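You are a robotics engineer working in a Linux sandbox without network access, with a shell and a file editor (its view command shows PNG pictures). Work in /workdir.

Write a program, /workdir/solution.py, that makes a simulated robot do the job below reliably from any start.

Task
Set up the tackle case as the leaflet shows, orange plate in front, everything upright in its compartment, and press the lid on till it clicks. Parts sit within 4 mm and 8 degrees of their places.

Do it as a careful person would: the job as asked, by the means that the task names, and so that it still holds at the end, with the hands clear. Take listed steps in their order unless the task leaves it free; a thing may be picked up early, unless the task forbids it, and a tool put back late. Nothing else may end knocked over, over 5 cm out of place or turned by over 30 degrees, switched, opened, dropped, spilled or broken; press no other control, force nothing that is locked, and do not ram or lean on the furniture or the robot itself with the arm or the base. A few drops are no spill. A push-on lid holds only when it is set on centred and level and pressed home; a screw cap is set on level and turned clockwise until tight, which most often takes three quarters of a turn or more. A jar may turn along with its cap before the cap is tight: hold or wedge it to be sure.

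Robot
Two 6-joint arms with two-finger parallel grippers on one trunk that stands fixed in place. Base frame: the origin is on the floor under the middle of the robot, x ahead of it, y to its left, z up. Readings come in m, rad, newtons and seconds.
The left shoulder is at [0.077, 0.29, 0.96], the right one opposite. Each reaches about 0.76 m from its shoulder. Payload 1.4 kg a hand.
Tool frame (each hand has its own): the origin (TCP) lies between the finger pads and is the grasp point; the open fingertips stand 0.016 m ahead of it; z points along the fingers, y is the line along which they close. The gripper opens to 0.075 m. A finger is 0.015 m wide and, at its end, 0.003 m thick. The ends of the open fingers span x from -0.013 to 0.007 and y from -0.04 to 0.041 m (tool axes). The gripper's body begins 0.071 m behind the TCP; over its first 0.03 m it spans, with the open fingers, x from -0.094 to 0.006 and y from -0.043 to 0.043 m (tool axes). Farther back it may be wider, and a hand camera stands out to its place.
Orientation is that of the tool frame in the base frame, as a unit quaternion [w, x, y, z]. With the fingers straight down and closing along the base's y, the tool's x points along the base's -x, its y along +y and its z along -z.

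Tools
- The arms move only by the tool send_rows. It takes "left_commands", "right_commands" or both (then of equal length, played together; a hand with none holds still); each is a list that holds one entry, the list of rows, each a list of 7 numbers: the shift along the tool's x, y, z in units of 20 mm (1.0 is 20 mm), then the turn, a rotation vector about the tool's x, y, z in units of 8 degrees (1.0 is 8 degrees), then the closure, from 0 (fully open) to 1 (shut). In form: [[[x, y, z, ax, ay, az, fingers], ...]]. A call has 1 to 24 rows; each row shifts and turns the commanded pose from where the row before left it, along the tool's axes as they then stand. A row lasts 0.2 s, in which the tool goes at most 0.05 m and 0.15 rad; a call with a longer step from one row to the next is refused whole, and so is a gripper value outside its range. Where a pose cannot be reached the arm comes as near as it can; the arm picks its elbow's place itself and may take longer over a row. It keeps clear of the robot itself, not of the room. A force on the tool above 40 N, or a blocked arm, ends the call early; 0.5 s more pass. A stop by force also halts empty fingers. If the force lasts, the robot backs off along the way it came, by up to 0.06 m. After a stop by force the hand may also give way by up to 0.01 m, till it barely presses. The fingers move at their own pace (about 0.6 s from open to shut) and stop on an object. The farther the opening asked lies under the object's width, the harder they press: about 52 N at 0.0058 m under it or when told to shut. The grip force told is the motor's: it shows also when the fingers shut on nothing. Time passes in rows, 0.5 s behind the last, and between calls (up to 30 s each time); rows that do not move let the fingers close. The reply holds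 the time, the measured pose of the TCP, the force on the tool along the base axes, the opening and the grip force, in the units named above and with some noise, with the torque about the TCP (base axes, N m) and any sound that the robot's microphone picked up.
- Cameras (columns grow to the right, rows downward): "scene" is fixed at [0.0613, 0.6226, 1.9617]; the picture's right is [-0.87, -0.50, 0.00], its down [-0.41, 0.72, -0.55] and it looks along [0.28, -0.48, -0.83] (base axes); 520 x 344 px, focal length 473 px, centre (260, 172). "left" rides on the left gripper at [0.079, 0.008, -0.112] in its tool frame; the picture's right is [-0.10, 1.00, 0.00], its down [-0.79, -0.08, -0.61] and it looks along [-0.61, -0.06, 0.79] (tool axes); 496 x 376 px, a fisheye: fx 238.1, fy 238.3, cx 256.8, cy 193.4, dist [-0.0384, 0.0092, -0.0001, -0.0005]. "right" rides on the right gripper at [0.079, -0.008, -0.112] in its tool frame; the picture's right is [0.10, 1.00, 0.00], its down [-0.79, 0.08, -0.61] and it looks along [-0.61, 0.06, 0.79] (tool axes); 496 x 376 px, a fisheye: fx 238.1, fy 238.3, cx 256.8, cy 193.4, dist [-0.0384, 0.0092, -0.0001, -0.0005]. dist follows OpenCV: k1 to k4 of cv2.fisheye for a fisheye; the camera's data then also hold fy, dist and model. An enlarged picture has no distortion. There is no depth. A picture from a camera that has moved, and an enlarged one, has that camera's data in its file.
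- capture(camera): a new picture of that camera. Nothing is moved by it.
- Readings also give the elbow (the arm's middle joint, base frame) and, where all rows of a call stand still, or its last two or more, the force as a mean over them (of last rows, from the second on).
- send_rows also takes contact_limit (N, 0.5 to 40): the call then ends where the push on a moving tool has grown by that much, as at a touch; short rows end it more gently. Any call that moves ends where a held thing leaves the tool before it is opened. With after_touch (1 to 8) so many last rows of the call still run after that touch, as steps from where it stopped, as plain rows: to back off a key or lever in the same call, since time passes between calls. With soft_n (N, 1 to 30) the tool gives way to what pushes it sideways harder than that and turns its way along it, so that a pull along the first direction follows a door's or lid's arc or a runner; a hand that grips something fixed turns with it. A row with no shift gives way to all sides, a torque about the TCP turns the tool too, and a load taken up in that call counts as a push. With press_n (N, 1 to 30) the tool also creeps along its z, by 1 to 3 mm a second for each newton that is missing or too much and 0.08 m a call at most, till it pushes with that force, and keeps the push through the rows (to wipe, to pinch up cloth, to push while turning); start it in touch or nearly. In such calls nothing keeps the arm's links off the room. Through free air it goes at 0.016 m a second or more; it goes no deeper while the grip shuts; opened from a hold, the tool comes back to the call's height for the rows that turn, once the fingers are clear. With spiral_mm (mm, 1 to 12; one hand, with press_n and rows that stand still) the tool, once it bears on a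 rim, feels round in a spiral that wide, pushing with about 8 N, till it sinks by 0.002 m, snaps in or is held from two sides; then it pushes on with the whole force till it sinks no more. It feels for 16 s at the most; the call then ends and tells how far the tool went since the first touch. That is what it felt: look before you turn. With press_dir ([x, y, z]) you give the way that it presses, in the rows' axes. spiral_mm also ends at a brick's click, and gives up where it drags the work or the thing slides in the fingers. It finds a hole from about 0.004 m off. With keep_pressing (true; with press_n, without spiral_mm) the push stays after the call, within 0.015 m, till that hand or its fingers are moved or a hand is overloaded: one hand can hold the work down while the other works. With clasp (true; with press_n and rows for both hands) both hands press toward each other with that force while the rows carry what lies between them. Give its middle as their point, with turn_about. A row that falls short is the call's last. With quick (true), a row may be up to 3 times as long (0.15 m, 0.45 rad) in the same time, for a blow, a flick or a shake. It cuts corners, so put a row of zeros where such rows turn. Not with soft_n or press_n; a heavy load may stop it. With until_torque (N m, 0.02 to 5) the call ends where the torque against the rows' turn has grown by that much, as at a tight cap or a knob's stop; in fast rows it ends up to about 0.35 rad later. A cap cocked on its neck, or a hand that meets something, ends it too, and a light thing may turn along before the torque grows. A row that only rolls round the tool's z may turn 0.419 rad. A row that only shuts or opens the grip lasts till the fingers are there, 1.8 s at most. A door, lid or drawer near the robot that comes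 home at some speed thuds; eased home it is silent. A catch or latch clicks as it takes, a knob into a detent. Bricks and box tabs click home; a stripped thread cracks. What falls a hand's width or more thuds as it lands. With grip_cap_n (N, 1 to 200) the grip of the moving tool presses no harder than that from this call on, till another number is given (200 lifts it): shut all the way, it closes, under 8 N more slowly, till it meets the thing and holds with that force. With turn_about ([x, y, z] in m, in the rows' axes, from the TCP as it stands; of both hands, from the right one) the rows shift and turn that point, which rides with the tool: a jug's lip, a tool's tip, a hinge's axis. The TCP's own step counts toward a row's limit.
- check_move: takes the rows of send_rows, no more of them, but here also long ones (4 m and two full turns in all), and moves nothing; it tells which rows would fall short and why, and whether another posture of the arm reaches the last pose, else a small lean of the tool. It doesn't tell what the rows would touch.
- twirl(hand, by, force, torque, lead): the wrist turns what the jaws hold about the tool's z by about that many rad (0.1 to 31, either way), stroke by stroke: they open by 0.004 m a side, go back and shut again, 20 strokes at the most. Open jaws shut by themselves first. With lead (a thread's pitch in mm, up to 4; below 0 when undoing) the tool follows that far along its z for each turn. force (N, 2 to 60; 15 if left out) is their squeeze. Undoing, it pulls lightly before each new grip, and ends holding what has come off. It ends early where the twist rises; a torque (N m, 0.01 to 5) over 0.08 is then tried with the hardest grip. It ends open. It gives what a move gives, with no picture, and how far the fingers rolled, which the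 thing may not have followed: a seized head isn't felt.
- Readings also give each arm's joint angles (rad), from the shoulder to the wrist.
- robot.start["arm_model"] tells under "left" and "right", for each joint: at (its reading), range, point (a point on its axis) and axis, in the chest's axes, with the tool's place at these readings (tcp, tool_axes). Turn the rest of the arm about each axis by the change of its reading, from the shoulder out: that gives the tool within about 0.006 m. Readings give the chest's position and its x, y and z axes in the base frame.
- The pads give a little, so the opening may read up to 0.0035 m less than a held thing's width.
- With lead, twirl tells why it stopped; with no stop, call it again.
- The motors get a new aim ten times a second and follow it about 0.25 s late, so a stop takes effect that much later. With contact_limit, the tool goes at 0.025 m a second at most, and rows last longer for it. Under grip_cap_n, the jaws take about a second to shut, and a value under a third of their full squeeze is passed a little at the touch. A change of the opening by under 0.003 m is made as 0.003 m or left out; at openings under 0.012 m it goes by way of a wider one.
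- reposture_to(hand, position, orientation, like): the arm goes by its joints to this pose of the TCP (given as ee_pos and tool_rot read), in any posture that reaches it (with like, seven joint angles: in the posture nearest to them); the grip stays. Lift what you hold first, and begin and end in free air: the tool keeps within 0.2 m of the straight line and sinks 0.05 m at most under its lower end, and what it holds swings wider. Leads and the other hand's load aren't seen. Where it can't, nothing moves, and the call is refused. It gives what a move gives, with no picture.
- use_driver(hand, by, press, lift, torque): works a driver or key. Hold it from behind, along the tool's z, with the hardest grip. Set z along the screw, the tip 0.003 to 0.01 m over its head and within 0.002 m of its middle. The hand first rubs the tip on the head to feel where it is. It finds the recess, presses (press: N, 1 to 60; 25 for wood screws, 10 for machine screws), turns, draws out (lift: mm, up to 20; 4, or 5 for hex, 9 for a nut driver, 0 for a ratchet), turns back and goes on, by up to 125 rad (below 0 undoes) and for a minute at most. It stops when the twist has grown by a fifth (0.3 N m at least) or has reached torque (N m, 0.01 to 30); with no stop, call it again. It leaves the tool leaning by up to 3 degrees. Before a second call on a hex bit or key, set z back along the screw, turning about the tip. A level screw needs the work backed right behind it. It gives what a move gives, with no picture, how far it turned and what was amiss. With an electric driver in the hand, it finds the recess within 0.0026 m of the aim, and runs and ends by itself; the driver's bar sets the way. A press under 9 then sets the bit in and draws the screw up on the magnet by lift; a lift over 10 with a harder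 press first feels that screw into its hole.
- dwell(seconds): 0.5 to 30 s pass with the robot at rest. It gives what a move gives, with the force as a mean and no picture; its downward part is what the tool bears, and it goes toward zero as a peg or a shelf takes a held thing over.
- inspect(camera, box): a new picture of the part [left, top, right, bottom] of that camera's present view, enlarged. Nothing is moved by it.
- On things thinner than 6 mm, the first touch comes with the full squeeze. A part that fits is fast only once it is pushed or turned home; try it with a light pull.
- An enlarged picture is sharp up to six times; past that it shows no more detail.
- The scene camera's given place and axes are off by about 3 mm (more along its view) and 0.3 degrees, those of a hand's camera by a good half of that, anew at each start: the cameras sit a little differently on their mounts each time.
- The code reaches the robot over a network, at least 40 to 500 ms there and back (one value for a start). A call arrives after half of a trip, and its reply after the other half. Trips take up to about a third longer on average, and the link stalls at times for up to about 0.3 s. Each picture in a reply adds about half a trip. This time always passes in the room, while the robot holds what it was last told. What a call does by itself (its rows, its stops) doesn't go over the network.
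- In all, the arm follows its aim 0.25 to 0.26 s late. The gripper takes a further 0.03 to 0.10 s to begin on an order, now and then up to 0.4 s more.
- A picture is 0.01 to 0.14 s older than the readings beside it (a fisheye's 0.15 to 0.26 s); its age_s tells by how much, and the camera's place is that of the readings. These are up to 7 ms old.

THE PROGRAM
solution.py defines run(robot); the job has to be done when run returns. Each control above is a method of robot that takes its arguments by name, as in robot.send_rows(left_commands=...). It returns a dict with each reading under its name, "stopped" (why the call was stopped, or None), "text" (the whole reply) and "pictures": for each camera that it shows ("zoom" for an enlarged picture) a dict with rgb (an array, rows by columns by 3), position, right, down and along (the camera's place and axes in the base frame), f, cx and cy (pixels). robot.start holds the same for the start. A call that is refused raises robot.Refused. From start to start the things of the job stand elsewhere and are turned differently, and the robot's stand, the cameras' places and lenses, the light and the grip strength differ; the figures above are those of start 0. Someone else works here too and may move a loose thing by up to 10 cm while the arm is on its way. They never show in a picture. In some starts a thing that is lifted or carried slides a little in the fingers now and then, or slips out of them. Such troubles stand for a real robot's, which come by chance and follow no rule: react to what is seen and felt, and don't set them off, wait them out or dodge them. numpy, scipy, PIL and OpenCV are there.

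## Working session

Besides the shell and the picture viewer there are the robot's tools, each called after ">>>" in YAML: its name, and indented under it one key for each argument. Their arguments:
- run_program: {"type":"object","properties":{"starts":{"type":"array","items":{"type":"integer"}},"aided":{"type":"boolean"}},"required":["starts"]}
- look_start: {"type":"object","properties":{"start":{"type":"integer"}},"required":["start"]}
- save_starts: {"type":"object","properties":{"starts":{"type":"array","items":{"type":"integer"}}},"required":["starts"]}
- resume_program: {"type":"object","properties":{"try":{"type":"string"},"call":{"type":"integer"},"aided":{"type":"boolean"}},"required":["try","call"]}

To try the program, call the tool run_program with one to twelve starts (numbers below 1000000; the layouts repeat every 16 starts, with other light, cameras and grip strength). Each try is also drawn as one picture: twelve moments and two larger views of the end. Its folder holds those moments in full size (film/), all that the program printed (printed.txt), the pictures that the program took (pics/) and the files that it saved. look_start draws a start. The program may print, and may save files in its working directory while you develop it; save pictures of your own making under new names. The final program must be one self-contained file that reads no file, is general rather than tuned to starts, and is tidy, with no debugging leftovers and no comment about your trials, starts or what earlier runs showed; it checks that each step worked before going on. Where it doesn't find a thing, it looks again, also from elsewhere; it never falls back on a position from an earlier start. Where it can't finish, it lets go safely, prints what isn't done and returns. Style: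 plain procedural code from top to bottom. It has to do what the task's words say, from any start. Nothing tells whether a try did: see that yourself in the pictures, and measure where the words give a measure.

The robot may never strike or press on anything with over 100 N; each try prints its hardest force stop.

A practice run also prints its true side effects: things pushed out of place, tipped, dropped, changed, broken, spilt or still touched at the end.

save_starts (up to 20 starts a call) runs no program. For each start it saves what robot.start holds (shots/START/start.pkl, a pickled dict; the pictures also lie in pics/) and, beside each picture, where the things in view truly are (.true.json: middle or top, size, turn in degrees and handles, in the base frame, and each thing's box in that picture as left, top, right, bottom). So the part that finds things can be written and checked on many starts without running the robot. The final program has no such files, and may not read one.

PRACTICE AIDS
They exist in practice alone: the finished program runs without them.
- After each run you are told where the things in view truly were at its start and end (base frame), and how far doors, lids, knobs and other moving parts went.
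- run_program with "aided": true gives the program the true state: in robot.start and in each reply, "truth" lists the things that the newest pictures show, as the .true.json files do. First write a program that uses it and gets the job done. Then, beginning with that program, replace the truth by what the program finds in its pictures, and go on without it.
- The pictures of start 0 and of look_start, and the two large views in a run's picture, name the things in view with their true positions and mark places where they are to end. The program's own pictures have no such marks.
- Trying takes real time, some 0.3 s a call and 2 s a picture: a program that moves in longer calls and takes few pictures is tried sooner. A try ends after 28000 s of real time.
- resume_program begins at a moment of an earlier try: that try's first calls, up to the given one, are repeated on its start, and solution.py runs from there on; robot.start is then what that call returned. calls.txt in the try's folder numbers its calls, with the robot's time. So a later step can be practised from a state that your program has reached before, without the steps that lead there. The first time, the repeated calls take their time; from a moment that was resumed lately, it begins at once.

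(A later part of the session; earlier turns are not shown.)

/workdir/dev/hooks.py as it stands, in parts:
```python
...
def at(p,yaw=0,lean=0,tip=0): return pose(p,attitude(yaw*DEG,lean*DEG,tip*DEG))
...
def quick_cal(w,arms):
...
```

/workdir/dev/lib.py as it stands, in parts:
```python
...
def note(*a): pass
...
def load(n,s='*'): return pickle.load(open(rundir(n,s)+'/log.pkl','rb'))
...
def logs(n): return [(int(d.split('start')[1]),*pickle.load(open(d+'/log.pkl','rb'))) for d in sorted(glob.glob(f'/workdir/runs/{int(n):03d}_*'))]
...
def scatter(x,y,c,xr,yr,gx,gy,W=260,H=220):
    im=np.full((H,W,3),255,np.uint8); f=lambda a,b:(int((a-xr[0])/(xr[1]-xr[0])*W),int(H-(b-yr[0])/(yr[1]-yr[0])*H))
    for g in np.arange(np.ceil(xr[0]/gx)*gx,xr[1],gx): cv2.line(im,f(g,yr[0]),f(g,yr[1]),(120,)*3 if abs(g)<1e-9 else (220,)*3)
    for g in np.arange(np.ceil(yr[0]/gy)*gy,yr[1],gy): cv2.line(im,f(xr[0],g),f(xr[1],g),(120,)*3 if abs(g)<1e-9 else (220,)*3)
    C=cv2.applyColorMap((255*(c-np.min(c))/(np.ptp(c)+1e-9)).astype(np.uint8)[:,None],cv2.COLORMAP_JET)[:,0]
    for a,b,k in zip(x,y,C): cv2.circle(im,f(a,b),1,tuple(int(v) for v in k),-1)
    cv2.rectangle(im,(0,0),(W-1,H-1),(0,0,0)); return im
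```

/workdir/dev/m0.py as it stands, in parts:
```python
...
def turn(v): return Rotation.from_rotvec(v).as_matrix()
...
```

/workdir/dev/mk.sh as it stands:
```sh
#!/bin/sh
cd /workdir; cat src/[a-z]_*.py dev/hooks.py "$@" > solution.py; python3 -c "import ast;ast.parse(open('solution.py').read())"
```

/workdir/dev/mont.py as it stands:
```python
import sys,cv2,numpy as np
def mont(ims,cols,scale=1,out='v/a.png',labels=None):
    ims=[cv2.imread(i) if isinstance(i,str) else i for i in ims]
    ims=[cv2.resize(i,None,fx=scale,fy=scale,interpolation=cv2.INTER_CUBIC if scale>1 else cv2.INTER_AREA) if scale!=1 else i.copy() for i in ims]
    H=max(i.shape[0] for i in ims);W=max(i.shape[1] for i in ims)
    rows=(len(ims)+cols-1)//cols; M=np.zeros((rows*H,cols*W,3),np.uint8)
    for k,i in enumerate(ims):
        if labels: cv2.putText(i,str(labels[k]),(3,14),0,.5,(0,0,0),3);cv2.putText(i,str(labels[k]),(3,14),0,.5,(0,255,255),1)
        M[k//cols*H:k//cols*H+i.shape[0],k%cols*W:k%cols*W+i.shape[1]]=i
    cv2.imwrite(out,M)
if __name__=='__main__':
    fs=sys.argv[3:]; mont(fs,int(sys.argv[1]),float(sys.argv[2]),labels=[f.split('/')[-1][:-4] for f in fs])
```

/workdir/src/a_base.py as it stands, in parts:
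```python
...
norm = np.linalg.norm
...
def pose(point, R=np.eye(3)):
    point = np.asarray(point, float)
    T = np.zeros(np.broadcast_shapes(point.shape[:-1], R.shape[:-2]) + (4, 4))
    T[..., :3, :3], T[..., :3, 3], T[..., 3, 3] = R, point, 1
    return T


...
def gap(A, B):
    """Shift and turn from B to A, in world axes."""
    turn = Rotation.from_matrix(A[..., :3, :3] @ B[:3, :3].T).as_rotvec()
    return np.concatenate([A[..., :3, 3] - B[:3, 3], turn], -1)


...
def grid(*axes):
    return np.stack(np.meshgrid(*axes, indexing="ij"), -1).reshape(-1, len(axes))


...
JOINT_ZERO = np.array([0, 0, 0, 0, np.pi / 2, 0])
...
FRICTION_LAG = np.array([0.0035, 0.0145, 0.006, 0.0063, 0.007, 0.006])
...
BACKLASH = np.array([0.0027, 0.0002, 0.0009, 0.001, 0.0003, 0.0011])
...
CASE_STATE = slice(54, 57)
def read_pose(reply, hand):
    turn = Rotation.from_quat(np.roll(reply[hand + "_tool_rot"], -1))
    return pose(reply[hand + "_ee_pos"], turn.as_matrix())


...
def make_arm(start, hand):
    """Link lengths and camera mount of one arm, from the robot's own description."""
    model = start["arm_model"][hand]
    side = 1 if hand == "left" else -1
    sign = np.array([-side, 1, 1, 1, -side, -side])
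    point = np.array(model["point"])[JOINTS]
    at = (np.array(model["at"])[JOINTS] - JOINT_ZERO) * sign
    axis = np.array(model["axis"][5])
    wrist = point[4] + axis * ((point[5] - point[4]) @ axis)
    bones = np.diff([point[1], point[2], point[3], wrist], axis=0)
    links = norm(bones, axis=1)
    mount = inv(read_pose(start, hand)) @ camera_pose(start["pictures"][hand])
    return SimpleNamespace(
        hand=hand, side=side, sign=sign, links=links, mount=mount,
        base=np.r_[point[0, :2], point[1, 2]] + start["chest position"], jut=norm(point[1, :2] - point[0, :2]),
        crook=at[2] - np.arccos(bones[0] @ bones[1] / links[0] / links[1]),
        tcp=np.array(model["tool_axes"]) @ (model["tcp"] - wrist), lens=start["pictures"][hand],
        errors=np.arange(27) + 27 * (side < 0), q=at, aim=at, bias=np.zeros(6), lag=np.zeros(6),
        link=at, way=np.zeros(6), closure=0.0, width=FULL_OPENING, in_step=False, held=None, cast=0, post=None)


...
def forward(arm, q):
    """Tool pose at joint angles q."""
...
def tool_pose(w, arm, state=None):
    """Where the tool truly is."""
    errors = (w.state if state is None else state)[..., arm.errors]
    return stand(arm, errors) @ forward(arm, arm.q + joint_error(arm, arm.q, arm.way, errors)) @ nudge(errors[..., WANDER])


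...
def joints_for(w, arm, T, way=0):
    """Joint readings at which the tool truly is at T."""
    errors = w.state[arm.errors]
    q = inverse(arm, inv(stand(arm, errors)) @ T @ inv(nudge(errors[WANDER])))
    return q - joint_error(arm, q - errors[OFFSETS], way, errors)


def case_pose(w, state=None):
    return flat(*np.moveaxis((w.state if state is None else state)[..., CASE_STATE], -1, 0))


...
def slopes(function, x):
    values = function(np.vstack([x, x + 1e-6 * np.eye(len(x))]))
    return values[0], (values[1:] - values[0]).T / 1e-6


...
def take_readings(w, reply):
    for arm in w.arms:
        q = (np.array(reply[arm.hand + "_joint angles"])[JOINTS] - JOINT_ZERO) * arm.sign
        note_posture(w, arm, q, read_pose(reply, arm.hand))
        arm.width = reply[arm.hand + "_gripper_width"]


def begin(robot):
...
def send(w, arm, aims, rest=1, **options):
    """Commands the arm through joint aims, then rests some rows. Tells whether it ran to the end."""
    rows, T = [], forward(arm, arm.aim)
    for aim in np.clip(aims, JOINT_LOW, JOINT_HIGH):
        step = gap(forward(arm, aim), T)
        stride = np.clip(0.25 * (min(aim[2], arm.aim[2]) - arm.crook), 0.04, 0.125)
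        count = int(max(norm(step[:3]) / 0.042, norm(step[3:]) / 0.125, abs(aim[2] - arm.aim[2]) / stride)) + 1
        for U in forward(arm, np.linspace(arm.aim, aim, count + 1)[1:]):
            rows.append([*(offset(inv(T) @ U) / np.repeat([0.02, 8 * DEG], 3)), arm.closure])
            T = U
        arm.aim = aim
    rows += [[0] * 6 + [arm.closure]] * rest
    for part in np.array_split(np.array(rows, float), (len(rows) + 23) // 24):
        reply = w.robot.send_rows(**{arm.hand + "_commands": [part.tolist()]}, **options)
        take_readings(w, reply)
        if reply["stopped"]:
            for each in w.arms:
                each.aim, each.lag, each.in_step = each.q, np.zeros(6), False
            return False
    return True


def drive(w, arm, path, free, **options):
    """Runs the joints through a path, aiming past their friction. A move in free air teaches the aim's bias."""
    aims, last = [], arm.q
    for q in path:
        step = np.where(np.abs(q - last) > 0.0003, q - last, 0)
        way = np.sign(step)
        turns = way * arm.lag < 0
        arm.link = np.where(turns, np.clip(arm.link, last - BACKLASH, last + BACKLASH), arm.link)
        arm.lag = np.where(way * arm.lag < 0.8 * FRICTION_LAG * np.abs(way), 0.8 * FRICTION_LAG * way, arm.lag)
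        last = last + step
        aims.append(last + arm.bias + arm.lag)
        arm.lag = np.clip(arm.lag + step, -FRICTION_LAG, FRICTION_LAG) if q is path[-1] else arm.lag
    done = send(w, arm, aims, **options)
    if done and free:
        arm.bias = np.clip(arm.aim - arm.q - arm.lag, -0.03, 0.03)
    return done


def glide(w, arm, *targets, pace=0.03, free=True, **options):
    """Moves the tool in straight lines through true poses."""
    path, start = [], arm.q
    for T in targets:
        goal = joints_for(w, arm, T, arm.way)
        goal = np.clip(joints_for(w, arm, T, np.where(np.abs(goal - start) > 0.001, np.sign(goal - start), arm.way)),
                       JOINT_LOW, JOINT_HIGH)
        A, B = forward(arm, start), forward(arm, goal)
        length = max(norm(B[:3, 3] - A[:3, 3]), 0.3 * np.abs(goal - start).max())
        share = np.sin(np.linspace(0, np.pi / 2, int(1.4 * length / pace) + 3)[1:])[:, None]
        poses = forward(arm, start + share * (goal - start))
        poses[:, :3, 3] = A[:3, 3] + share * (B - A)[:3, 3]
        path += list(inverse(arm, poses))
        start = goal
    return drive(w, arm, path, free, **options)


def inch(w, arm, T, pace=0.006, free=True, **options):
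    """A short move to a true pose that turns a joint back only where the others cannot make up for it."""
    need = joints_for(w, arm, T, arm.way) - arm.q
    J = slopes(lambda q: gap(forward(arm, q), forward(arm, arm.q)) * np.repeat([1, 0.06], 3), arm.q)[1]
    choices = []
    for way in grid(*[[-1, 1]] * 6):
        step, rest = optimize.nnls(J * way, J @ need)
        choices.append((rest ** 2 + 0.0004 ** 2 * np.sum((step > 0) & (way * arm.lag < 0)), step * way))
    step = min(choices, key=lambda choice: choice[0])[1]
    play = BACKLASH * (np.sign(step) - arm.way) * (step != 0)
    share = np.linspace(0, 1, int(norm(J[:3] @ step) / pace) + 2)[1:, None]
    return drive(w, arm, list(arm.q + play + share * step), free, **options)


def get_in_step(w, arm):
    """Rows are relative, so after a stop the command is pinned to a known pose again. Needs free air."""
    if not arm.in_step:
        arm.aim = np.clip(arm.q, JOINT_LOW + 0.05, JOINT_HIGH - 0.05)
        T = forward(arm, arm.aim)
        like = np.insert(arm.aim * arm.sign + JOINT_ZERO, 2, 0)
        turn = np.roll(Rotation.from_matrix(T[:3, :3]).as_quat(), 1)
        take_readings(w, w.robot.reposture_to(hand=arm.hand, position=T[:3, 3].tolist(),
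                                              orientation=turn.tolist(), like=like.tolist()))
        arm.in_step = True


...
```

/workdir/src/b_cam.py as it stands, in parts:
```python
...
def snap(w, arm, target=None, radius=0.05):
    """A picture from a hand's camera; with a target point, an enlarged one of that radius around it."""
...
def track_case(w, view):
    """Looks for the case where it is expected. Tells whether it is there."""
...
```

>>> run_program:
  starts: [0,3]
  aided: true

```text
start 0: the program ran to its end; ended at 207 s after 150 calls; force stops 0; side effects: none; picture: runs/021_start0/film.png
truly, at the start (base frame, m): tackle case middle [0.569, -0.122, 0.761], turned -84.0 degrees; divider middle [0.369, -0.329, 0.766], turned -89.0 degrees; divider middle [0.37, -0.365, 0.766], turned -89.0 degrees; divider middle [0.37, -0.401, 0.766], turned -89.0 degrees; divider middle [0.371, -0.437, 0.766], turned -89.0 degrees; divider middle [0.371, -0.473, 0.766], turned -89.0 degrees; divider middle [0.372, -0.509, 0.766], turned -89.0 degrees; gold jigging lure middle [0.381, 0.325, 0.748], turned 135.0 degrees; teal jigging lure middle [0.329, -0.002, 0.748], turned -88.0 degrees; green bait pot middle [0.472, 0.097, 0.752], turned 74.0 degrees; blue line spool middle [0.506, 0.224, 0.749], turned 178.0 degrees; blue line spool middle [0.414, -0.159, 0.749], turned -84.0 degrees; black bait pot middle [0.435, 0.166, 0.752], turned -60.0 degrees; red bobber middle [0.326, -0.161, 0.757], turned -110.0 degrees; yellow bobber middle [0.612, 0.193, 0.757], turned 51.0 degrees; pink depth weight middle [0.636, 0.101, 0.755], turned 165.0 degrees
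truly, at the end (base frame, m): tackle case middle [0.569, -0.122, 0.761], turned -84.0 degrees; divider middle [0.369, -0.329, 0.766], turned -89.0 degrees; divider middle [0.37, -0.365, 0.766], turned -89.0 degrees; divider middle [0.37, -0.401, 0.766], turned -89.0 degrees; divider middle [0.371, -0.437, 0.766], turned -89.0 degrees; divider middle [0.371, -0.473, 0.766], turned -89.0 degrees; divider middle [0.372, -0.509, 0.766], turned -89.0 degrees; gold jigging lure middle [0.381, 0.325, 0.748], turned 135.0 degrees; teal jigging lure middle [0.329, -0.002, 0.748], turned -88.0 degrees; green bait pot middle [0.472, 0.097, 0.752], turned 74.0 degrees; blue line spool middle [0.506, 0.224, 0.749], turned 178.0 degrees; blue line spool middle [0.414, -0.159, 0.749], turned -84.0 degrees; black bait pot middle [0.435, 0.166, 0.752], turned -60.0 degrees; red bobber middle [0.326, -0.161, 0.757], turned -110.0 degrees; yellow bobber middle [0.612, 0.193, 0.757], turned 51.0 degrees; pink depth weight middle [0.636, 0.101, 0.755], turned 165.0 degrees
cal [True, np.True_, np.True_, np.True_] [ 0.559 -0.128  0.095]

start 3: the program ran to its end; ended at 163 s after 150 calls; force stops 0; side effects: none; picture: runs/021_start3/film.png
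truly, at the start (base frame, m): tackle case middle [0.569, -0.124, 0.761], turned -87.0 degrees; divider middle [0.337, -0.305, 0.766], turned -76.0 degrees; divider middle [0.346, -0.34, 0.766], turned -76.0 degrees; divider middle [0.355, -0.375, 0.766], turned -76.0 degrees; divider middle [0.364, -0.41, 0.766], turned -76.0 degrees; divider middle [0.372, -0.445, 0.766], turned -76.0 degrees; divider middle [0.381, -0.48, 0.766], turned -76.0 degrees; gold jigging lure middle [0.404, -0.073, 0.748], turned 125.0 degrees; teal jigging lure middle [0.347, 0.108, 0.748], turned 177.0 degrees; green bait pot middle [0.424, 0.009, 0.752], turned -102.0 degrees; blue line spool middle [0.551, 0.256, 0.749], turned 94.0 degrees; blue line spool middle [0.412, -0.172, 0.749], turned -170.0 degrees; black bait pot middle [0.311, 0.184, 0.752], turned -89.0 degrees; red bobber middle [0.617, 0.09, 0.757], turned -150.0 degrees; yellow bobber middle [0.515, 0.127, 0.757], turned -99.0 degrees; pink depth weight middle [0.709, 0.181, 0.755], turned 81.0 degrees
truly, at the end (base frame, m): tackle case middle [0.569, -0.124, 0.761], turned -87.0 degrees; divider middle [0.337, -0.305, 0.766], turned -76.0 degrees; divider middle [0.346, -0.34, 0.766], turned -76.0 degrees; divider middle [0.355, -0.375, 0.766], turned -76.0 degrees; divider middle [0.364, -0.41, 0.766], turned -76.0 degrees; divider middle [0.372, -0.445, 0.766], turned -76.0 degrees; divider middle [0.381, -0.48, 0.766], turned -76.0 degrees; gold jigging lure middle [0.404, -0.073, 0.748], turned 125.0 degrees; teal jigging lure middle [0.347, 0.108, 0.748], turned 177.0 degrees; green bait pot middle [0.424, 0.009, 0.752], turned -102.0 degrees; blue line spool middle [0.551, 0.256, 0.749], turned 94.0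 degrees; blue line spool middle [0.412, -0.172, 0.749], turned -170.0 degrees; black bait pot middle [0.311, 0.184, 0.752], turned -89.0 degrees; red bobber middle [0.617, 0.09, 0.757], turned -150.0 degrees; yellow bobber middle [0.515, 0.127, 0.757], turned -99.0 degrees; pink depth weight middle [0.709, 0.181, 0.755], turned 81.0 degrees
cal [True, np.True_, np.True_, np.True_] [ 0.572 -0.127  0.049]
```

```bash
cd /workdir; cat > dev/f6.py <<'E'
from lib import *
for d in sorted(glob.glob(f'runs/{int(sys.argv[1]):03d}_*')):
    R=np.array(pickle.load(open(d+'/out.pkl','rb'))); print(d); print(np.sqrt((R**2).mean(0)).round(1)); print(R[:,:,4].round(1))
E
python3 dev/f6.py 21
```

```text
runs/021_start0
[[1.8 1.8 1.9 1.5 1.5 2.2 5.2 7.1 2.7]
 [1.9 1.  2.  1.7 1.  1.5 3.1 5.9 3. ]
 [0.6 0.4 1.2 0.6 0.4 1.2 2.3 3.4 2.9]
 [0.9 0.6 1.2 0.9 0.7 1.5 3.4 4.8 3.7]
 [0.9 0.7 1.4 0.9 0.7 1.4 5.1 2.6 4.6]
 [1.  0.8 0.8 1.  0.8 0.8 3.5 5.1 4.4]
 [0.8 0.9 1.  0.8 0.9 1.4 4.7 4.  5.2]
 [1.5 1.1 2.2 1.6 1.1 2.  7.5 7.9 5.8]]
[[-0.9  1.   0.1  1.7  1.3 -1.5 -2.3  1.9]
 [-1.3  1.   0.2  0.6 -0.6 -0.6  0.6  1.1]
 [-0.6  0.4 -0.4  0.3  0.3  0.6 -0.2  0.6]
 [-1.4  1.4  0.3 -0.6  0.3  0.7  0.3 -0.4]
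 [-1.6  0.1  0.  -0.2  0.1  1.6  0.7  0.5]
 [-1.5  0.4  0.2  0.5  0.2 -0.   0.4 -0.7]
 [-1.7  0.4  1.   0.1 -0.1  0.7  0.3 -0.6]
 [-2.   2.2 -0.1  0.2 -1.4 -0.3  0.5  2.1]
 [-2.6 -0.4 -0.1  0.6  0.1  0.1 -0.3  0.5]
 [-0.1  0.2 -0.2  0.4  0.6  0.5 -1.1  0. ]]
runs/021_start3
[[1.5 2.  1.7 1.5 1.5 1.9 6.8 6.9 3.5]
 [1.9 1.5 2.2 1.7 1.6 2.2 3.9 8.2 4.7]
 [1.1 1.  2.1 1.1 1.  2.1 3.2 5.5 4.4]
 [1.4 0.7 1.4 1.5 0.8 1.4 5.6 5.3 7.2]
 [1.2 0.7 1.6 1.2 0.7 1.6 6.6 5.8 3.1]
 [1.  1.1 1.1 1.  1.1 1.1 3.6 6.7 3.8]
 [1.  0.7 0.7 1.  0.9 0.7 3.8 3.4 4.5]
 [0.4 0.7 1.3 0.5 0.7 1.2 4.2 3.7 3.9]]
[[-0.4  2.5  0.4  0.5  1.  -0.9  0.9  0.6]
 [-1.6  1.5  2.6 -1.1 -0.7 -1.2  0.8 -0.6]
 [ 0.7  1.5  0.2 -0.2  0.4  0.1 -1.8 -0.9]
 [-0.6  1.2  1.1 -1.2 -0.1 -1.9  0.7  0.9]
 [-3.   0.8  0.9  0.2  0.4  0.8 -1.5 -0.5]
 [ 0.2 -0.2  0.4  0.4 -0.6  0.1  0.2 -0.3]
 [-1.6  1.1  0.2 -0.2  0.3 -0.2 -0.5 -0.6]
 [ 0.8  2.1 -0.4 -0.  -1.2  1.4 -0.6 -0.6]
 [-2.6  2.8  0.2  1.6 -0.8 -1.6  0.6 -0.8]
 [ 0.5 -0.1  0.4 -0.7 -0.9  0.2 -0.3 -0.7]]
```

```bash
cd /workdir; cat > dev/x5.py <<'E'
def repo(w,arm,aim):
    arm.aim=aim; T=forward(arm,aim); like=np.insert(aim*arm.sign+JOINT_ZERO,2,0); turn=np.roll(Rotation.from_matrix(T[:3,:3]).as_quat(),1)
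    take_readings(w,w.robot.reposture_to(hand=arm.hand,position=T[:3,3].tolist(),orientation=turn.tolist(),like=like.tolist()))
def exp(robot):
    w=begin(robot); a=w.arms[1]
    for x in w.arms: get_in_step(w,x); glide(w,x,at([.30,.42*x.side,.24],10*x.side,12))
    glide(w,a,at([.47,-.05,.16],0,15))
    base=a.aim.copy(); note('stair')
    for k in list(range(0,12))+list(range(12,-12,-1))+list(range(-12,13)):
        repo(w,a,base+k*0.003*np.array([.6,1.5,1,1,1,1]))
    for k in range(26): take_readings(w,robot.dwell(seconds=.5))
E
dev/mk.sh dev/x5.py
```

```text
(no output)
```

>>> run_program:
  starts: [0]
  aided: true

```text
start 0: the program ran to its end; ended at 114 s after 92 calls; force stops 0; side effects: none; picture: runs/022_start0/film.png
truly, at the start (base frame, m): tackle case middle [0.569, -0.122, 0.761], turned -84.0 degrees; divider middle [0.369, -0.329, 0.766], turned -89.0 degrees; divider middle [0.37, -0.365, 0.766], turned -89.0 degrees; divider middle [0.37, -0.401, 0.766], turned -89.0 degrees; divider middle [0.371, -0.437, 0.766], turned -89.0 degrees; divider middle [0.371, -0.473, 0.766], turned -89.0 degrees; divider middle [0.372, -0.509, 0.766], turned -89.0 degrees; gold jigging lure middle [0.381, 0.325, 0.748], turned 135.0 degrees; teal jigging lure middle [0.329, -0.002, 0.748], turned -88.0 degrees; green bait pot middle [0.472, 0.097, 0.752], turned 74.0 degrees; blue line spool middle [0.506, 0.224, 0.749], turned 178.0 degrees; blue line spool middle [0.414, -0.159, 0.749], turned -84.0 degrees; black bait pot middle [0.435, 0.166, 0.752], turned -60.0 degrees; red bobber middle [0.326, -0.161, 0.757], turned -110.0 degrees; yellow bobber middle [0.612, 0.193, 0.757], turned 51.0 degrees; pink depth weight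 middle [0.636, 0.101, 0.755], turned 165.0 degrees
truly, at the end (base frame, m): tackle case middle [0.569, -0.122, 0.761], turned -84.0 degrees; divider middle [0.369, -0.329, 0.766], turned -89.0 degrees; divider middle [0.37, -0.365, 0.766], turned -89.0 degrees; divider middle [0.37, -0.401, 0.766], turned -89.0 degrees; divider middle [0.371, -0.437, 0.766], turned -89.0 degrees; divider middle [0.371, -0.473, 0.766], turned -89.0 degrees; divider middle [0.372, -0.509, 0.766], turned -89.0 degrees; gold jigging lure middle [0.381, 0.325, 0.748], turned 135.0 degrees; teal jigging lure middle [0.329, -0.002, 0.748], turned -88.0 degrees; green bait pot middle [0.472, 0.097, 0.752], turned 74.0 degrees; blue line spool middle [0.506, 0.224, 0.749], turned 178.0 degrees; blue line spool middle [0.414, -0.159, 0.749], turned -84.0 degrees; black bait pot middle [0.435, 0.166, 0.752], turned -60.0 degrees; red bobber middle [0.326, -0.161, 0.757], turned -110.0 degrees; yellow bobber middle [0.612, 0.193, 0.757], turned 51.0 degrees; pink depth weight middle [0.636, 0.101, 0.755], turned 165.0 degrees
```

```bash
cd /workdir; cat > dev/f3.py <<'E'
from lib import *
ims=[]
for s,st,log in logs(sys.argv[1]):
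    w=begin(SimpleNamespace(start=st)); A=w.arms[1]
    D=np.array([np.r_[log[i][3]['arms'][1]['aim'],log[i+1][3]['arms'][1]['q'],log[i][2]['time']] for i in range(len(log)-1)])
    i0=len(log)-26-61; base=D[i0,:6]
    for j in range(6):
        S=D[i0:i0+61]; r=60 if j==1 else 25 if j==0 else 40
        ims.append(scatter((S[:,j]-base[j])*1000,(S[:,6+j]-base[j])*1000,np.arange(61),(-r,r),(-r,r),10,10,240,240))
    B=forward(A,base)
    E=np.array([np.r_[gap(forward(A,log[i][3]['arms'][1]['aim']),B),gap(read_pose(log[i][2],'right'),B)] for i in range(i0,len(log))])*1000
    for j in range(6):
        r=np.abs(E[:61,j]).max()*1.1; e=12 if j<3 else 40
        ims.append(scatter(E[:61,j],E[:61,j]-E[:61,6+j],np.arange(61),(-r,r),(-e,e),5 if j<3 else 20,2 if j<3 else 10,240,240))
    print(np.diff(D[i0:i0+5,12]),[log[i][2]['wall'][1]-log[i][2]['wall'][0] for i in range(i0,i0+5)])
mont(ims,6)
E
python3 dev/f3.py 22
```

```text
[1.1 1.  1.1 1.1] [0.3832223415374756, 0.27037954330444336, 0.2750563621520996, 0.27660083770751953, 0.2785816192626953]
```

View /workdir/v/a.png

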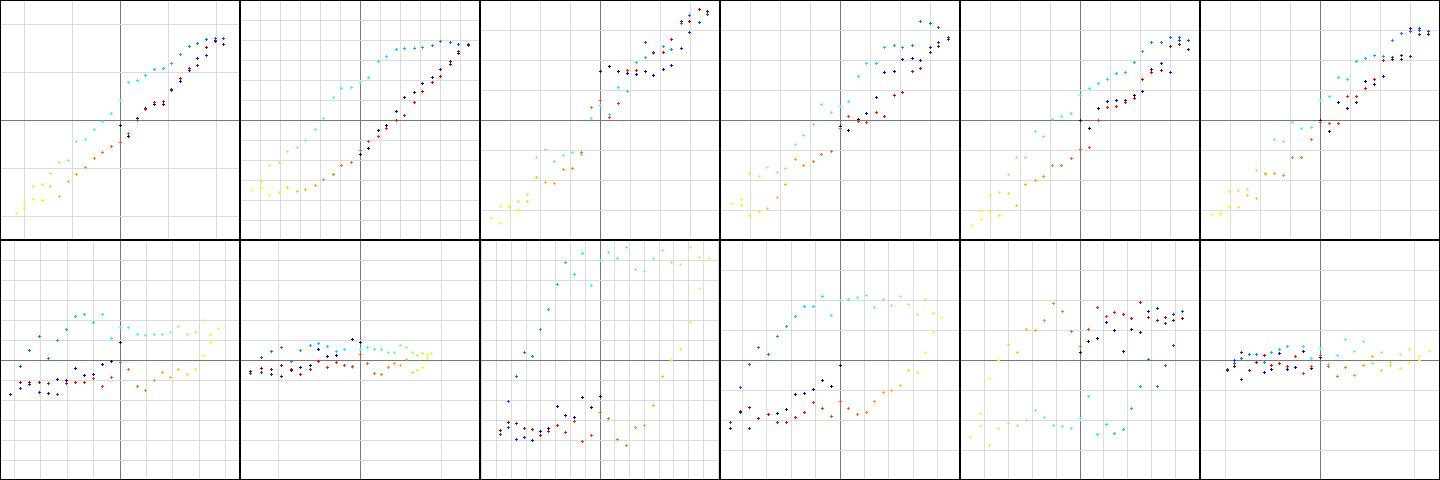

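```bash
cd /workdir; python3 - <<'E'
s=open('src/a_base.py').read()
s=s.replace("bias=np.zeros(6), lag=np.zeros(6),","bias=np.zeros(6),")
s=s.replace("each.aim, each.lag, each.in_step = each.q, np.zeros(6), False","each.aim, each.in_step = each.q, False")
i=s.index("def drive("); j=s.index("def glide")
s=s[:i]+'''def drive(w, arm, path, free, **options):
    """Runs the joints through a path, aiming past their friction. A move in free air teaches the aims' bias."""
    aims, last, way = [], arm.q, np.zeros(6)
    for q in path:
        moves = np.abs(q - last) > 0.0005
        arm.link = np.where(moves & (way * (q - last) < 0), np.clip(arm.link, last - BACKLASH, last + BACKLASH), arm.link)
        way, last = np.where(moves, np.sign(q - last), way), np.where(moves, q, last)
        aims.append(q + arm.bias + way * FRICTION_LAG)
    done = send(w, arm, aims, **options)
    if done and free:
        arm.bias = arm.bias + 0.5 * np.abs(way) * np.clip(path[-1] - arm.q, -0.015, 0.015)
    return done


'''+s[j:]
i=s.index("def inch("); j=s.index("def get_in_step")
s=s[:i]+'''def inch(w, arm, T, slack=0.0004, pace=0.006, free=True, **options):
    """A short move to a true pose. A joint that would gain less than slack stays at rest, held by its friction."""
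    need = joints_for(w, arm, T, arm.way) - arm.q
    J = slopes(lambda q: gap(forward(arm, q), forward(arm, arm.q)) * np.repeat([1, 0.06], 3), arm.q)[1]
    chosen = grid(*[[0, 1]] * 6)
    steps = np.linalg.pinv(J * chosen[:, None]) @ J @ need * chosen
    step = steps[np.argmin((((steps - need) @ J.T) ** 2).sum(1) + slack ** 2 * chosen.sum(1))]
    play = BACKLASH * (np.sign(step) - arm.way) * (step != 0)
    share = np.linspace(0, 1, int(norm(J[:3] @ step) / pace) + 2)[1:, None]
    return drive(w, arm, arm.q + play + share * step, free, **options)


'''+s[j:]
open('src/a_base.py','w').write(s)
E
cat > dev/x4.py <<'E'
def exp(robot):
    w=begin(robot); a=w.arms[1]; rng=np.random.default_rng(1); out=[]
    quick_cal(w,[a]); P=w.state[CASE_STATE].copy()
    def err(T,pic=False):
        e=gap(tool_pose(w,a),T)
        if pic: track_case(w,snap(w,a))
        return np.r_[e[:3],gap(tool_pose(w,a),T)]*1000
    for k in range(10):
        x,y,lean=rng.uniform(.42,.55),rng.uniform(-.2,0),rng.uniform(15,30)
        def tool(h): return case_pose(w)@at([x-P[0],y-P[1],.075+h],0,lean)
        glide(w,a,at([.40,-.3,.13],0,10),tool(.04)); R=[err(tool(.04),True)]
        for h,pic in((.01,1),(.01,0),(.01,0),(.01,1),(.01,0),(.01,0),(0,1),(-.01,1)):
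            inch(w,a,tool(h),rest=0,slack=.0004 if h>0 else .0008); R.append(err(tool(h),pic))
        out.append(R)
    pickle.dump(out,open('out.pkl','wb'))
E
dev/mk.sh dev/x4.py
```

```text
(no output)
```

>>> run_program:
  starts: [0,3]
  aided: true

```text
start 0: the program ran to its end; ended at 222 s after 160 calls; force stops 0; side effects: none; picture: runs/023_start0/film.png
truly, at the start (base frame, m): tackle case middle [0.569, -0.122, 0.761], turned -84.0 degrees; divider middle [0.369, -0.329, 0.766], turned -89.0 degrees; divider middle [0.37, -0.365, 0.766], turned -89.0 degrees; divider middle [0.37, -0.401, 0.766], turned -89.0 degrees; divider middle [0.371, -0.437, 0.766], turned -89.0 degrees; divider middle [0.371, -0.473, 0.766], turned -89.0 degrees; divider middle [0.372, -0.509, 0.766], turned -89.0 degrees; gold jigging lure middle [0.381, 0.325, 0.748], turned 135.0 degrees; teal jigging lure middle [0.329, -0.002, 0.748], turned -88.0 degrees; green bait pot middle [0.472, 0.097, 0.752], turned 74.0 degrees; blue line spool middle [0.506, 0.224, 0.749], turned 178.0 degrees; blue line spool middle [0.414, -0.159, 0.749], turned -84.0 degrees; black bait pot middle [0.435, 0.166, 0.752], turned -60.0 degrees; red bobber middle [0.326, -0.161, 0.757], turned -110.0 degrees; yellow bobber middle [0.612, 0.193, 0.757], turned 51.0 degrees; pink depth weight middle [0.636, 0.101, 0.755], turned 165.0 degrees
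truly, at the end (base frame, m): tackle case middle [0.567, -0.126, 0.761], turned -83.0 degrees; divider middle [0.369, -0.329, 0.766], turned -89.0 degrees; divider middle [0.37, -0.365, 0.766], turned -89.0 degrees; divider middle [0.37, -0.401, 0.766], turned -89.0 degrees; divider middle [0.371, -0.437, 0.766], turned -89.0 degrees; divider middle [0.371, -0.473, 0.766], turned -89.0 degrees; divider middle [0.372, -0.509, 0.766], turned -89.0 degrees; gold jigging lure middle [0.381, 0.325, 0.748], turned 135.0 degrees; teal jigging lure middle [0.329, -0.002, 0.748], turned -88.0 degrees; green bait pot middle [0.472, 0.097, 0.752], turned 74.0 degrees; blue line spool middle [0.506, 0.224, 0.749], turned 178.0 degrees; blue line spool middle [0.414, -0.159, 0.749], turned -84.0 degrees; black bait pot middle [0.435, 0.166, 0.752], turned -60.0 degrees; red bobber middle [0.326, -0.161, 0.757], turned -110.0 degrees; yellow bobber middle [0.612, 0.193, 0.757], turned 51.0 degrees; pink depth weight middle [0.636, 0.101, 0.755], turned 165.0 degrees
cal [True, np.True_, np.True_, np.True_] [ 0.559 -0.128  0.093]

start 3: the program ran to its end; ended at 175 s after 160 calls; force stops 0; side effects: none; picture: runs/023_start3/film.png
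truly, at the start (base frame, m): tackle case middle [0.569, -0.124, 0.761], turned -87.0 degrees; divider middle [0.337, -0.305, 0.766], turned -76.0 degrees; divider middle [0.346, -0.34, 0.766], turned -76.0 degrees; divider middle [0.355, -0.375, 0.766], turned -76.0 degrees; divider middle [0.364, -0.41, 0.766], turned -76.0 degrees; divider middle [0.372, -0.445, 0.766], turned -76.0 degrees; divider middle [0.381, -0.48, 0.766], turned -76.0 degrees; gold jigging lure middle [0.404, -0.073, 0.748], turned 125.0 degrees; teal jigging lure middle [0.347, 0.108, 0.748], turned 177.0 degrees; green bait pot middle [0.424, 0.009, 0.752], turned -102.0 degrees; blue line spool middle [0.551, 0.256, 0.749], turned 94.0 degrees; blue line spool middle [0.412, -0.172, 0.749], turned -170.0 degrees; black bait pot middle [0.311, 0.184, 0.752], turned -89.0 degrees; red bobber middle [0.617, 0.09, 0.757], turned -150.0 degrees; yellow bobber middle [0.515, 0.127, 0.757], turned -99.0 degrees; pink depth weight middle [0.709, 0.181, 0.755], turned 81.0 degrees
truly, at the end (base frame, m): tackle case middle [0.569, -0.124, 0.761], turned -87.0 degrees; divider middle [0.337, -0.305, 0.766], turned -76.0 degrees; divider middle [0.346, -0.34, 0.766], turned -76.0 degrees; divider middle [0.355, -0.375, 0.766], turned -76.0 degrees; divider middle [0.364, -0.41, 0.766], turned -76.0 degrees; divider middle [0.372, -0.445, 0.766], turned -76.0 degrees; divider middle [0.381, -0.48, 0.766], turned -76.0 degrees; gold jigging lure middle [0.404, -0.073, 0.748], turned 125.0 degrees; teal jigging lure middle [0.347, 0.108, 0.748], turned 177.0 degrees; green bait pot middle [0.424, 0.009, 0.752], turned -102.0 degrees; blue line spool middle [0.551, 0.256, 0.749], turned 94.0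 degrees; blue line spool middle [0.412, -0.172, 0.749], turned -170.0 degrees; black bait pot middle [0.311, 0.184, 0.752], turned -89.0 degrees; red bobber middle [0.617, 0.09, 0.757], turned -150.0 degrees; yellow bobber middle [0.515, 0.127, 0.757], turned -99.0 degrees; pink depth weight middle [0.709, 0.181, 0.755], turned 81.0 degrees
cal [True, np.True_, np.True_, np.True_] [ 0.572 -0.127  0.048]
```

```bash
cd /workdir; python3 dev/f6.py 23
```

```text
runs/023_start0
[[2.2 1.7 2.4 1.9 1.5 2.3 4.5 7.4 3.1]
 [0.9 0.8 0.9 0.8 0.7 1.  1.9 3.4 3. ]
 [0.9 0.5 0.9 0.9 0.5 0.9 2.3 4.5 2.2]
 [0.4 0.4 0.6 0.4 0.4 0.6 1.9 2.9 2.5]
 [0.7 0.4 0.7 0.8 0.5 1.2 1.9 2.9 2.8]
 [0.7 0.4 0.7 0.7 0.4 0.7 2.2 2.5 2.7]
 [0.6 0.3 0.7 0.6 0.3 0.7 2.  2.4 3.8]
 [2.1 1.3 2.7 2.2 1.3 2.7 5.5 8.4 4. ]
 [0.7 0.3 1.  0.8 0.3 1.1 4.7 6.  4. ]]
[[-1.   0.2 -1.   0.3  0.1 -0.5 -0.2  3.2 -0.6]
 [-1.1  1.5  1.2  1.  -1.2 -0.5  0.4 -0.5  0.2]
 [-1.8  1.  -0.3  0.4 -0.1 -0.1 -0.4  0.1  0.4]
 [-1.5  0.3 -0.2 -0.3 -0.1 -0.2 -0.   1.8  0.5]
 [-2.6  0.7  0.2 -0.2  0.  -0.1  0.1  0.9 -0.2]
 [-0.8  0.1  0.1 -0.2 -0.1 -0.4 -0.7  0.2  0.1]
 [-0.2  0.3  0.1 -0.4 -0.8 -0.4  0.3  1.3  0.1]
 [-1.   1.2  0.5  0.1  0.1 -0.1  0.1  0.4  0.1]
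 [-2.4  0.5  0.3  0.5 -0.1  0.7  0.2  0.7  0.2]
 [ 0.3  0.1  0.   0.   0.2  0.1  0.1  0.7  0.2]]
runs/023_start3
[[ 2.8  1.6  3.6  2.9  1.5  3.7  8.1 13.2  3.6]
 [ 0.8  0.8  1.   0.7  0.8  1.1  3.3  3.8  3. ]
 [ 1.2  0.5  1.1  1.2  0.5  1.1  2.6  2.9  2.3]
 [ 0.8  0.3  0.9  0.8  0.3  0.9  2.3  1.9  2. ]
 [ 0.7  0.3  0.8  0.7  0.3  1.2  3.5  3.6  2.4]
 [ 0.5  0.4  0.8  0.5  0.4  0.8  3.2  2.6  2.1]
 [ 0.5  0.4  0.6  0.5  0.4  0.6  2.7  3.2  2.1]
 [ 2.3  1.6  3.5  2.4  1.5  3.4  5.3  8.3  2.5]
 [ 1.   0.7  1.7  1.   0.7  1.7  6.5  9.9  2.7]]
[[-0.8  0.5  0.1 -0.2 -0.2 -0.3  0.6  2.8 -1. ]
 [-2.  -0.2  0.2 -0.2  0.   0.4  0.5  0.7 -1.6]
 [-1.5 -0.1 -0.5 -0.3 -0.3  0.4  0.1 -0.2  0.7]
 [-0.7  1.3 -0.2  0.3 -0.3  0.6 -0.2  1.4 -0.6]
 [-2.9  1.4  1.2  0.2 -0.8 -0.4  0.3  2.8 -0.1]
 [-0.6  0.3  0.6  0.5 -0.1 -0.   0.4  0.5 -0.1]
 [-1.6  0.5  0.2  0.1  0.1  0.2 -0.2  0.2  0. ]
 [-0.6  0.6 -0.1  0.1  0.1 -0.2 -0.2 -0.1 -0.3]
 [-2.   1.  -0.2 -0.2  0.2  0.7  0.6  1.9  0.9]
 [-0.6  0.6  0.6  0.6  0.2  0.6  0.6  1.1  0.5]]
```

```bash
cd /workdir; python3 - <<'E'
s=open('src/a_base.py').read()
s=s.replace("""    done = send(w, arm, aims, **options)
    if done and free:
        arm.bias = arm.bias + 0.5 * np.abs(way) * np.clip(path[-1] - arm.q, -0.015, 0.015)
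""","""    gain = np.clip(np.abs(path[-1] - arm.q) / 0.03, 0.3, 0.6) * np.abs(way)
    done = send(w, arm, aims, **options)
    if done and free:
        arm.bias = arm.bias + gain * np.clip(path[-1] - arm.q, -0.015, 0.015)
""")
open('src/a_base.py','w').write(s)
E
sed -i 's/for h,pic in((.01,1),.*):$/for h,pic in((.028,1),(.023,0),(.019,1),(.015,0),(.007,1),(-.001,1)):/; s/slack=.0004 if h>0 else .0008/slack=.0004/' dev/x4.py; tail -6 dev/x4.py; dev/mk.sh dev/x4.py
```

```text
        def tool(h): return case_pose(w)@at([x-P[0],y-P[1],.075+h],0,lean)
        glide(w,a,at([.40,-.3,.13],0,10),tool(.04)); R=[err(tool(.04),True)]
        for h,pic in((.028,1),(.023,0),(.019,1),(.015,0),(.007,1),(-.001,1)):
            inch(w,a,tool(h),rest=0,slack=.0004); R.append(err(tool(h),pic))
        out.append(R)
    pickle.dump(out,open('out.pkl','wb'))
```

>>> run_program:
  starts: [0,3]
  aided: true

```text
start 0: the program ran to its end; ended at 194 s after 140 calls; force stops 0; side effects: none; picture: runs/024_start0/film.png
truly, at the start (base frame, m): tackle case middle [0.569, -0.122, 0.761], turned -84.0 degrees; divider middle [0.369, -0.329, 0.766], turned -89.0 degrees; divider middle [0.37, -0.365, 0.766], turned -89.0 degrees; divider middle [0.37, -0.401, 0.766], turned -89.0 degrees; divider middle [0.371, -0.437, 0.766], turned -89.0 degrees; divider middle [0.371, -0.473, 0.766], turned -89.0 degrees; divider middle [0.372, -0.509, 0.766], turned -89.0 degrees; gold jigging lure middle [0.381, 0.325, 0.748], turned 135.0 degrees; teal jigging lure middle [0.329, -0.002, 0.748], turned -88.0 degrees; green bait pot middle [0.472, 0.097, 0.752], turned 74.0 degrees; blue line spool middle [0.506, 0.224, 0.749], turned 178.0 degrees; blue line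 spool middle [0.414, -0.159, 0.749], turned -84.0 degrees; black bait pot middle [0.435, 0.166, 0.752], turned -60.0 degrees; red bobber middle [0.326, -0.161, 0.757], turned -110.0 degrees; yellow bobber middle [0.612, 0.193, 0.757], turned 51.0 degrees; pink depth weight middle [0.636, 0.101, 0.755], turned 165.0 degrees
truly, at the end (base frame, m): tackle case middle [0.569, -0.122, 0.761], turned -84.0 degrees; divider middle [0.369, -0.329, 0.766], turned -89.0 degrees; divider middle [0.37, -0.365, 0.766], turned -89.0 degrees; divider middle [0.37, -0.401, 0.766], turned -89.0 degrees; divider middle [0.371, -0.437, 0.766], turned -89.0 degrees; divider middle [0.371, -0.473, 0.766], turned -89.0 degrees; divider middle [0.372, -0.509, 0.766], turned -89.0 degrees; gold jigging lure middle [0.381, 0.325, 0.748], turned 135.0 degrees; teal jigging lure middle [0.329, -0.002, 0.748], turned -88.0 degrees; green bait pot middle [0.472, 0.097, 0.752], turned 74.0 degrees; blue line spool middle [0.506, 0.224, 0.749], turned 178.0 degrees; blue line spool middle [0.414, -0.159, 0.749], turned -84.0 degrees; black bait pot middle [0.435, 0.166, 0.752], turned -60.0 degrees; red bobber middle [0.326, -0.161, 0.757], turned -110.0 degrees; yellow bobber middle [0.612, 0.193, 0.757], turned 51.0 degrees; pink depth weight middle [0.636, 0.101, 0.755], turned 165.0 degrees
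cal [True, np.True_, np.True_, np.True_] [ 0.56  -0.128  0.093]

start 3: the program ran to its end; ended at 153 s after 140 calls; force stops 0; side effects: none; picture: runs/024_start3/film.png
truly, at the start (base frame, m): tackle case middle [0.569, -0.124, 0.761], turned -87.0 degrees; divider middle [0.337, -0.305, 0.766], turned -76.0 degrees; divider middle [0.346, -0.34, 0.766], turned -76.0 degrees; divider middle [0.355, -0.375, 0.766], turned -76.0 degrees; divider middle [0.364, -0.41, 0.766], turned -76.0 degrees; divider middle [0.372, -0.445, 0.766], turned -76.0 degrees; divider middle [0.381, -0.48, 0.766], turned -76.0 degrees; gold jigging lure middle [0.404, -0.073, 0.748], turned 125.0 degrees; teal jigging lure middle [0.347, 0.108, 0.748], turned 177.0 degrees; green bait pot middle [0.424, 0.009, 0.752], turned -102.0 degrees; blue line spool middle [0.551, 0.256, 0.749], turned 94.0 degrees; blue line spool middle [0.412, -0.172, 0.749], turned -170.0 degrees; black bait pot middle [0.311, 0.184, 0.752], turned -89.0 degrees; red bobber middle [0.617, 0.09, 0.757], turned -150.0 degrees; yellow bobber middle [0.515, 0.127, 0.757], turned -99.0 degrees; pink depth weight middle [0.709, 0.181, 0.755], turned 81.0 degrees
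truly, at the end (base frame, m): tackle case middle [0.569, -0.124, 0.761], turned -87.0 degrees; divider middle [0.337, -0.305, 0.766], turned -76.0 degrees; divider middle [0.346, -0.34, 0.766], turned -76.0 degrees; divider middle [0.355, -0.375, 0.766], turned -76.0 degrees; divider middle [0.364, -0.41, 0.766], turned -76.0 degrees; divider middle [0.372, -0.445, 0.766], turned -76.0 degrees; divider middle [0.381, -0.48, 0.766], turned -76.0 degrees; gold jigging lure middle [0.404, -0.073, 0.748], turned 125.0 degrees; teal jigging lure middle [0.347, 0.108, 0.748], turned 177.0 degrees; green bait pot middle [0.424, 0.009, 0.752], turned -102.0 degrees; blue line spool middle [0.551, 0.256, 0.749], turned 94.0 degrees; blue line spool middle [0.412, -0.172, 0.749], turned -170.0 degrees; black bait pot middle [0.311, 0.184, 0.752], turned -89.0 degrees; red bobber middle [0.617, 0.09, 0.757], turned -150.0 degrees; yellow bobber middle [0.515, 0.127, 0.757], turned -99.0 degrees; pink depth weight middle [0.709, 0.181, 0.755], turned 81.0 degrees
cal [True, np.True_, np.True_, np.True_] [ 0.573 -0.127  0.047]
```

```bash
cd /workdir; python3 dev/f6.py 24
```

```text
runs/024_start0
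[[2.  1.  3.1 1.8 0.9 3.  3.7 8.  2.9]
 [1.2 0.8 1.7 1.2 0.7 1.6 2.5 4.7 1.5]
 [0.7 0.4 1.  0.7 0.4 1.  2.1 3.1 1.8]
 [1.  0.6 0.9 1.  0.6 1.2 2.1 5.2 1.4]
 [0.4 0.3 0.9 0.4 0.3 0.9 1.9 3.9 1.7]
 [0.8 0.4 0.7 0.8 0.3 1.  2.7 3.8 2.3]
 [0.9 0.4 1.1 0.9 0.5 1.2 3.1 4.2 1.8]]
[[-1.7  1.5 -0.1  0.2  0.3  0.2  0.9]
 [-0.  -0.  -0.2 -0.  -0.6  0.4 -0. ]
 [-0.3  0.2  0.2  0.6  0.1 -0.1 -0.2]
 [-0.2  0.4  0.4 -0.7  0.2 -0.  -0.9]
 [ 0.2  0.8  0.5 -0.6 -0.5  0.5 -0.1]
 [-0.   0.6 -0.1  0.   0.3  0.3 -0. ]
 [-1.3  0.7  0.1  0.   0.1  0.   0.6]
 [-1.   0.8 -0.2  1.1  0.2  0.5  0.2]
 [-1.7 -0.8 -1.1  1.1  0.1  0.3 -0.1]
 [ 0.1  0.5 -0.1  0.1  0.3  0.4  0.1]]
runs/024_start3
[[ 2.   1.8  3.1  2.4  1.8  3.4  6.3 10.5  3. ]
 [ 1.2  1.   1.8  1.   0.9  1.6  2.6  6.7  2.1]
 [ 0.7  0.7  1.6  0.7  0.7  1.6  4.4  6.1  1.6]
 [ 1.2  0.7  2.   1.2  0.6  2.   4.2  7.   2.7]
 [ 1.4  0.9  1.9  1.4  0.9  1.9  3.3  6.4  2. ]
 [ 0.5  0.5  1.3  0.4  0.4  1.5  3.1  3.3  2.5]
 [ 1.   0.7  1.3  1.   0.6  1.3  4.6  4.4  2.5]]
[[-0.8  0.7  1.   1.3  1.2 -0.5 -1.3]
 [-0.   0.7  0.8 -0.5  1.1  0.   0.4]
 [-1.8 -0.3 -0.2  0.8 -0.   0.7  0.5]
 [-0.4  1.5  0.4  0.5 -0.4  0.5  0.8]
 [-4.   0.4 -0.3  0.7  1.8  0.1 -0.1]
 [-1.7  0.3 -0.2 -0.3  0.6 -0.3 -0.3]
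 [ 0.2  0.4  0.1 -0.1  0.9 -0.2 -0.6]
 [-0.8  1.7  1.1 -0.1  0.7  0.4  0.1]
 [-2.8  0.6  0.9 -0.2 -0.2 -0.6 -0.7]
 [-0.9  0.8  0.6  0.2  0.2 -0.   0.1]]
```

```bash
cd /workdir; cat > dev/f7.py <<'E'
from lib import *
for n in sys.argv[1:]:
  for s,st,log in logs(n):
    for h,hand in enumerate(('left','right')):
      D=[]
      for i in range(3,len(log)-1):
        if log[i][0]=='send_rows' and hand+'_commands' in log[i][1] and not log[i][2]['stopped']:
            a,b=log[i][3]['arms'][h],log[i+1][3]['arms'][h]; D.append(np.r_[b['q']-a['q'],a['aim']-b['q']])
      if len(D)<40: continue
      D=np.array(D)*1000; o=[]
      for lo,hi in((3,30),(30,3000)):
        med=lambda j,sg: np.median(D[(sg*D[:,j]>lo)&(sg*D[:,j]<hi),6+j])
        o.append(np.array([(med(j,1)-med(j,-1))/2 for j in range(6)]).round(1))
      print(n,s,hand,*o)
E
python3 dev/f7.py 18 21 24 2>/dev/null
```

```text
18 0 left [ 5.3 12.   7.2 -4.5  5.6  4.7] [ 5.1 11.5  8.2  8.  10.3  8.2]
18 0 right [ 4.  13.3  8.6  3.9  4.7  2.5] [ 4.1 14.1  7.8  7.3  6.2  5.3]
18 2 left [ 3.1  7.1  6.1 -1.8  1.8  3.5] [ 5.7 12.8  8.5  0.8  7.7  7.5]
18 2 right [ 5.1 14.3  8.7  5.1  6.7  4.6] [ 5.1 14.9  7.6  5.4  6.1  5.4]
18 3 left [ 1.5  3.1  0.1 -4.   4.   5.5] [ 4.7 12.2  6.6  5.   6.4  6.1]
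18 3 right [ 4.5 12.8  8.9  4.6  5.2  5.7] [ 5.4 13.2  9.9  4.9  7.7  7.3]
21 0 right [ 4.3  nan -2.   4.8  5.2  5.1] [-152.7   -3.9    3.3    8.9  -43.3 -103. ]
21 3 right [4.7 2.5 1.5 nan 6.4 4.3] [-144.   -52.1    5.8    4.9  -51.8 -107.8]
24 0 right [nan nan 6.  5.3 4.5 5.1] [-151.5   -6.5    3.3    6.5  -43.8 -104.7]
24 3 right [ 3.7  1.5  0.7  nan  1.3 -2.9] [-143.9  -53.6   -0.1    5.2  -50.5 -109.7]
```

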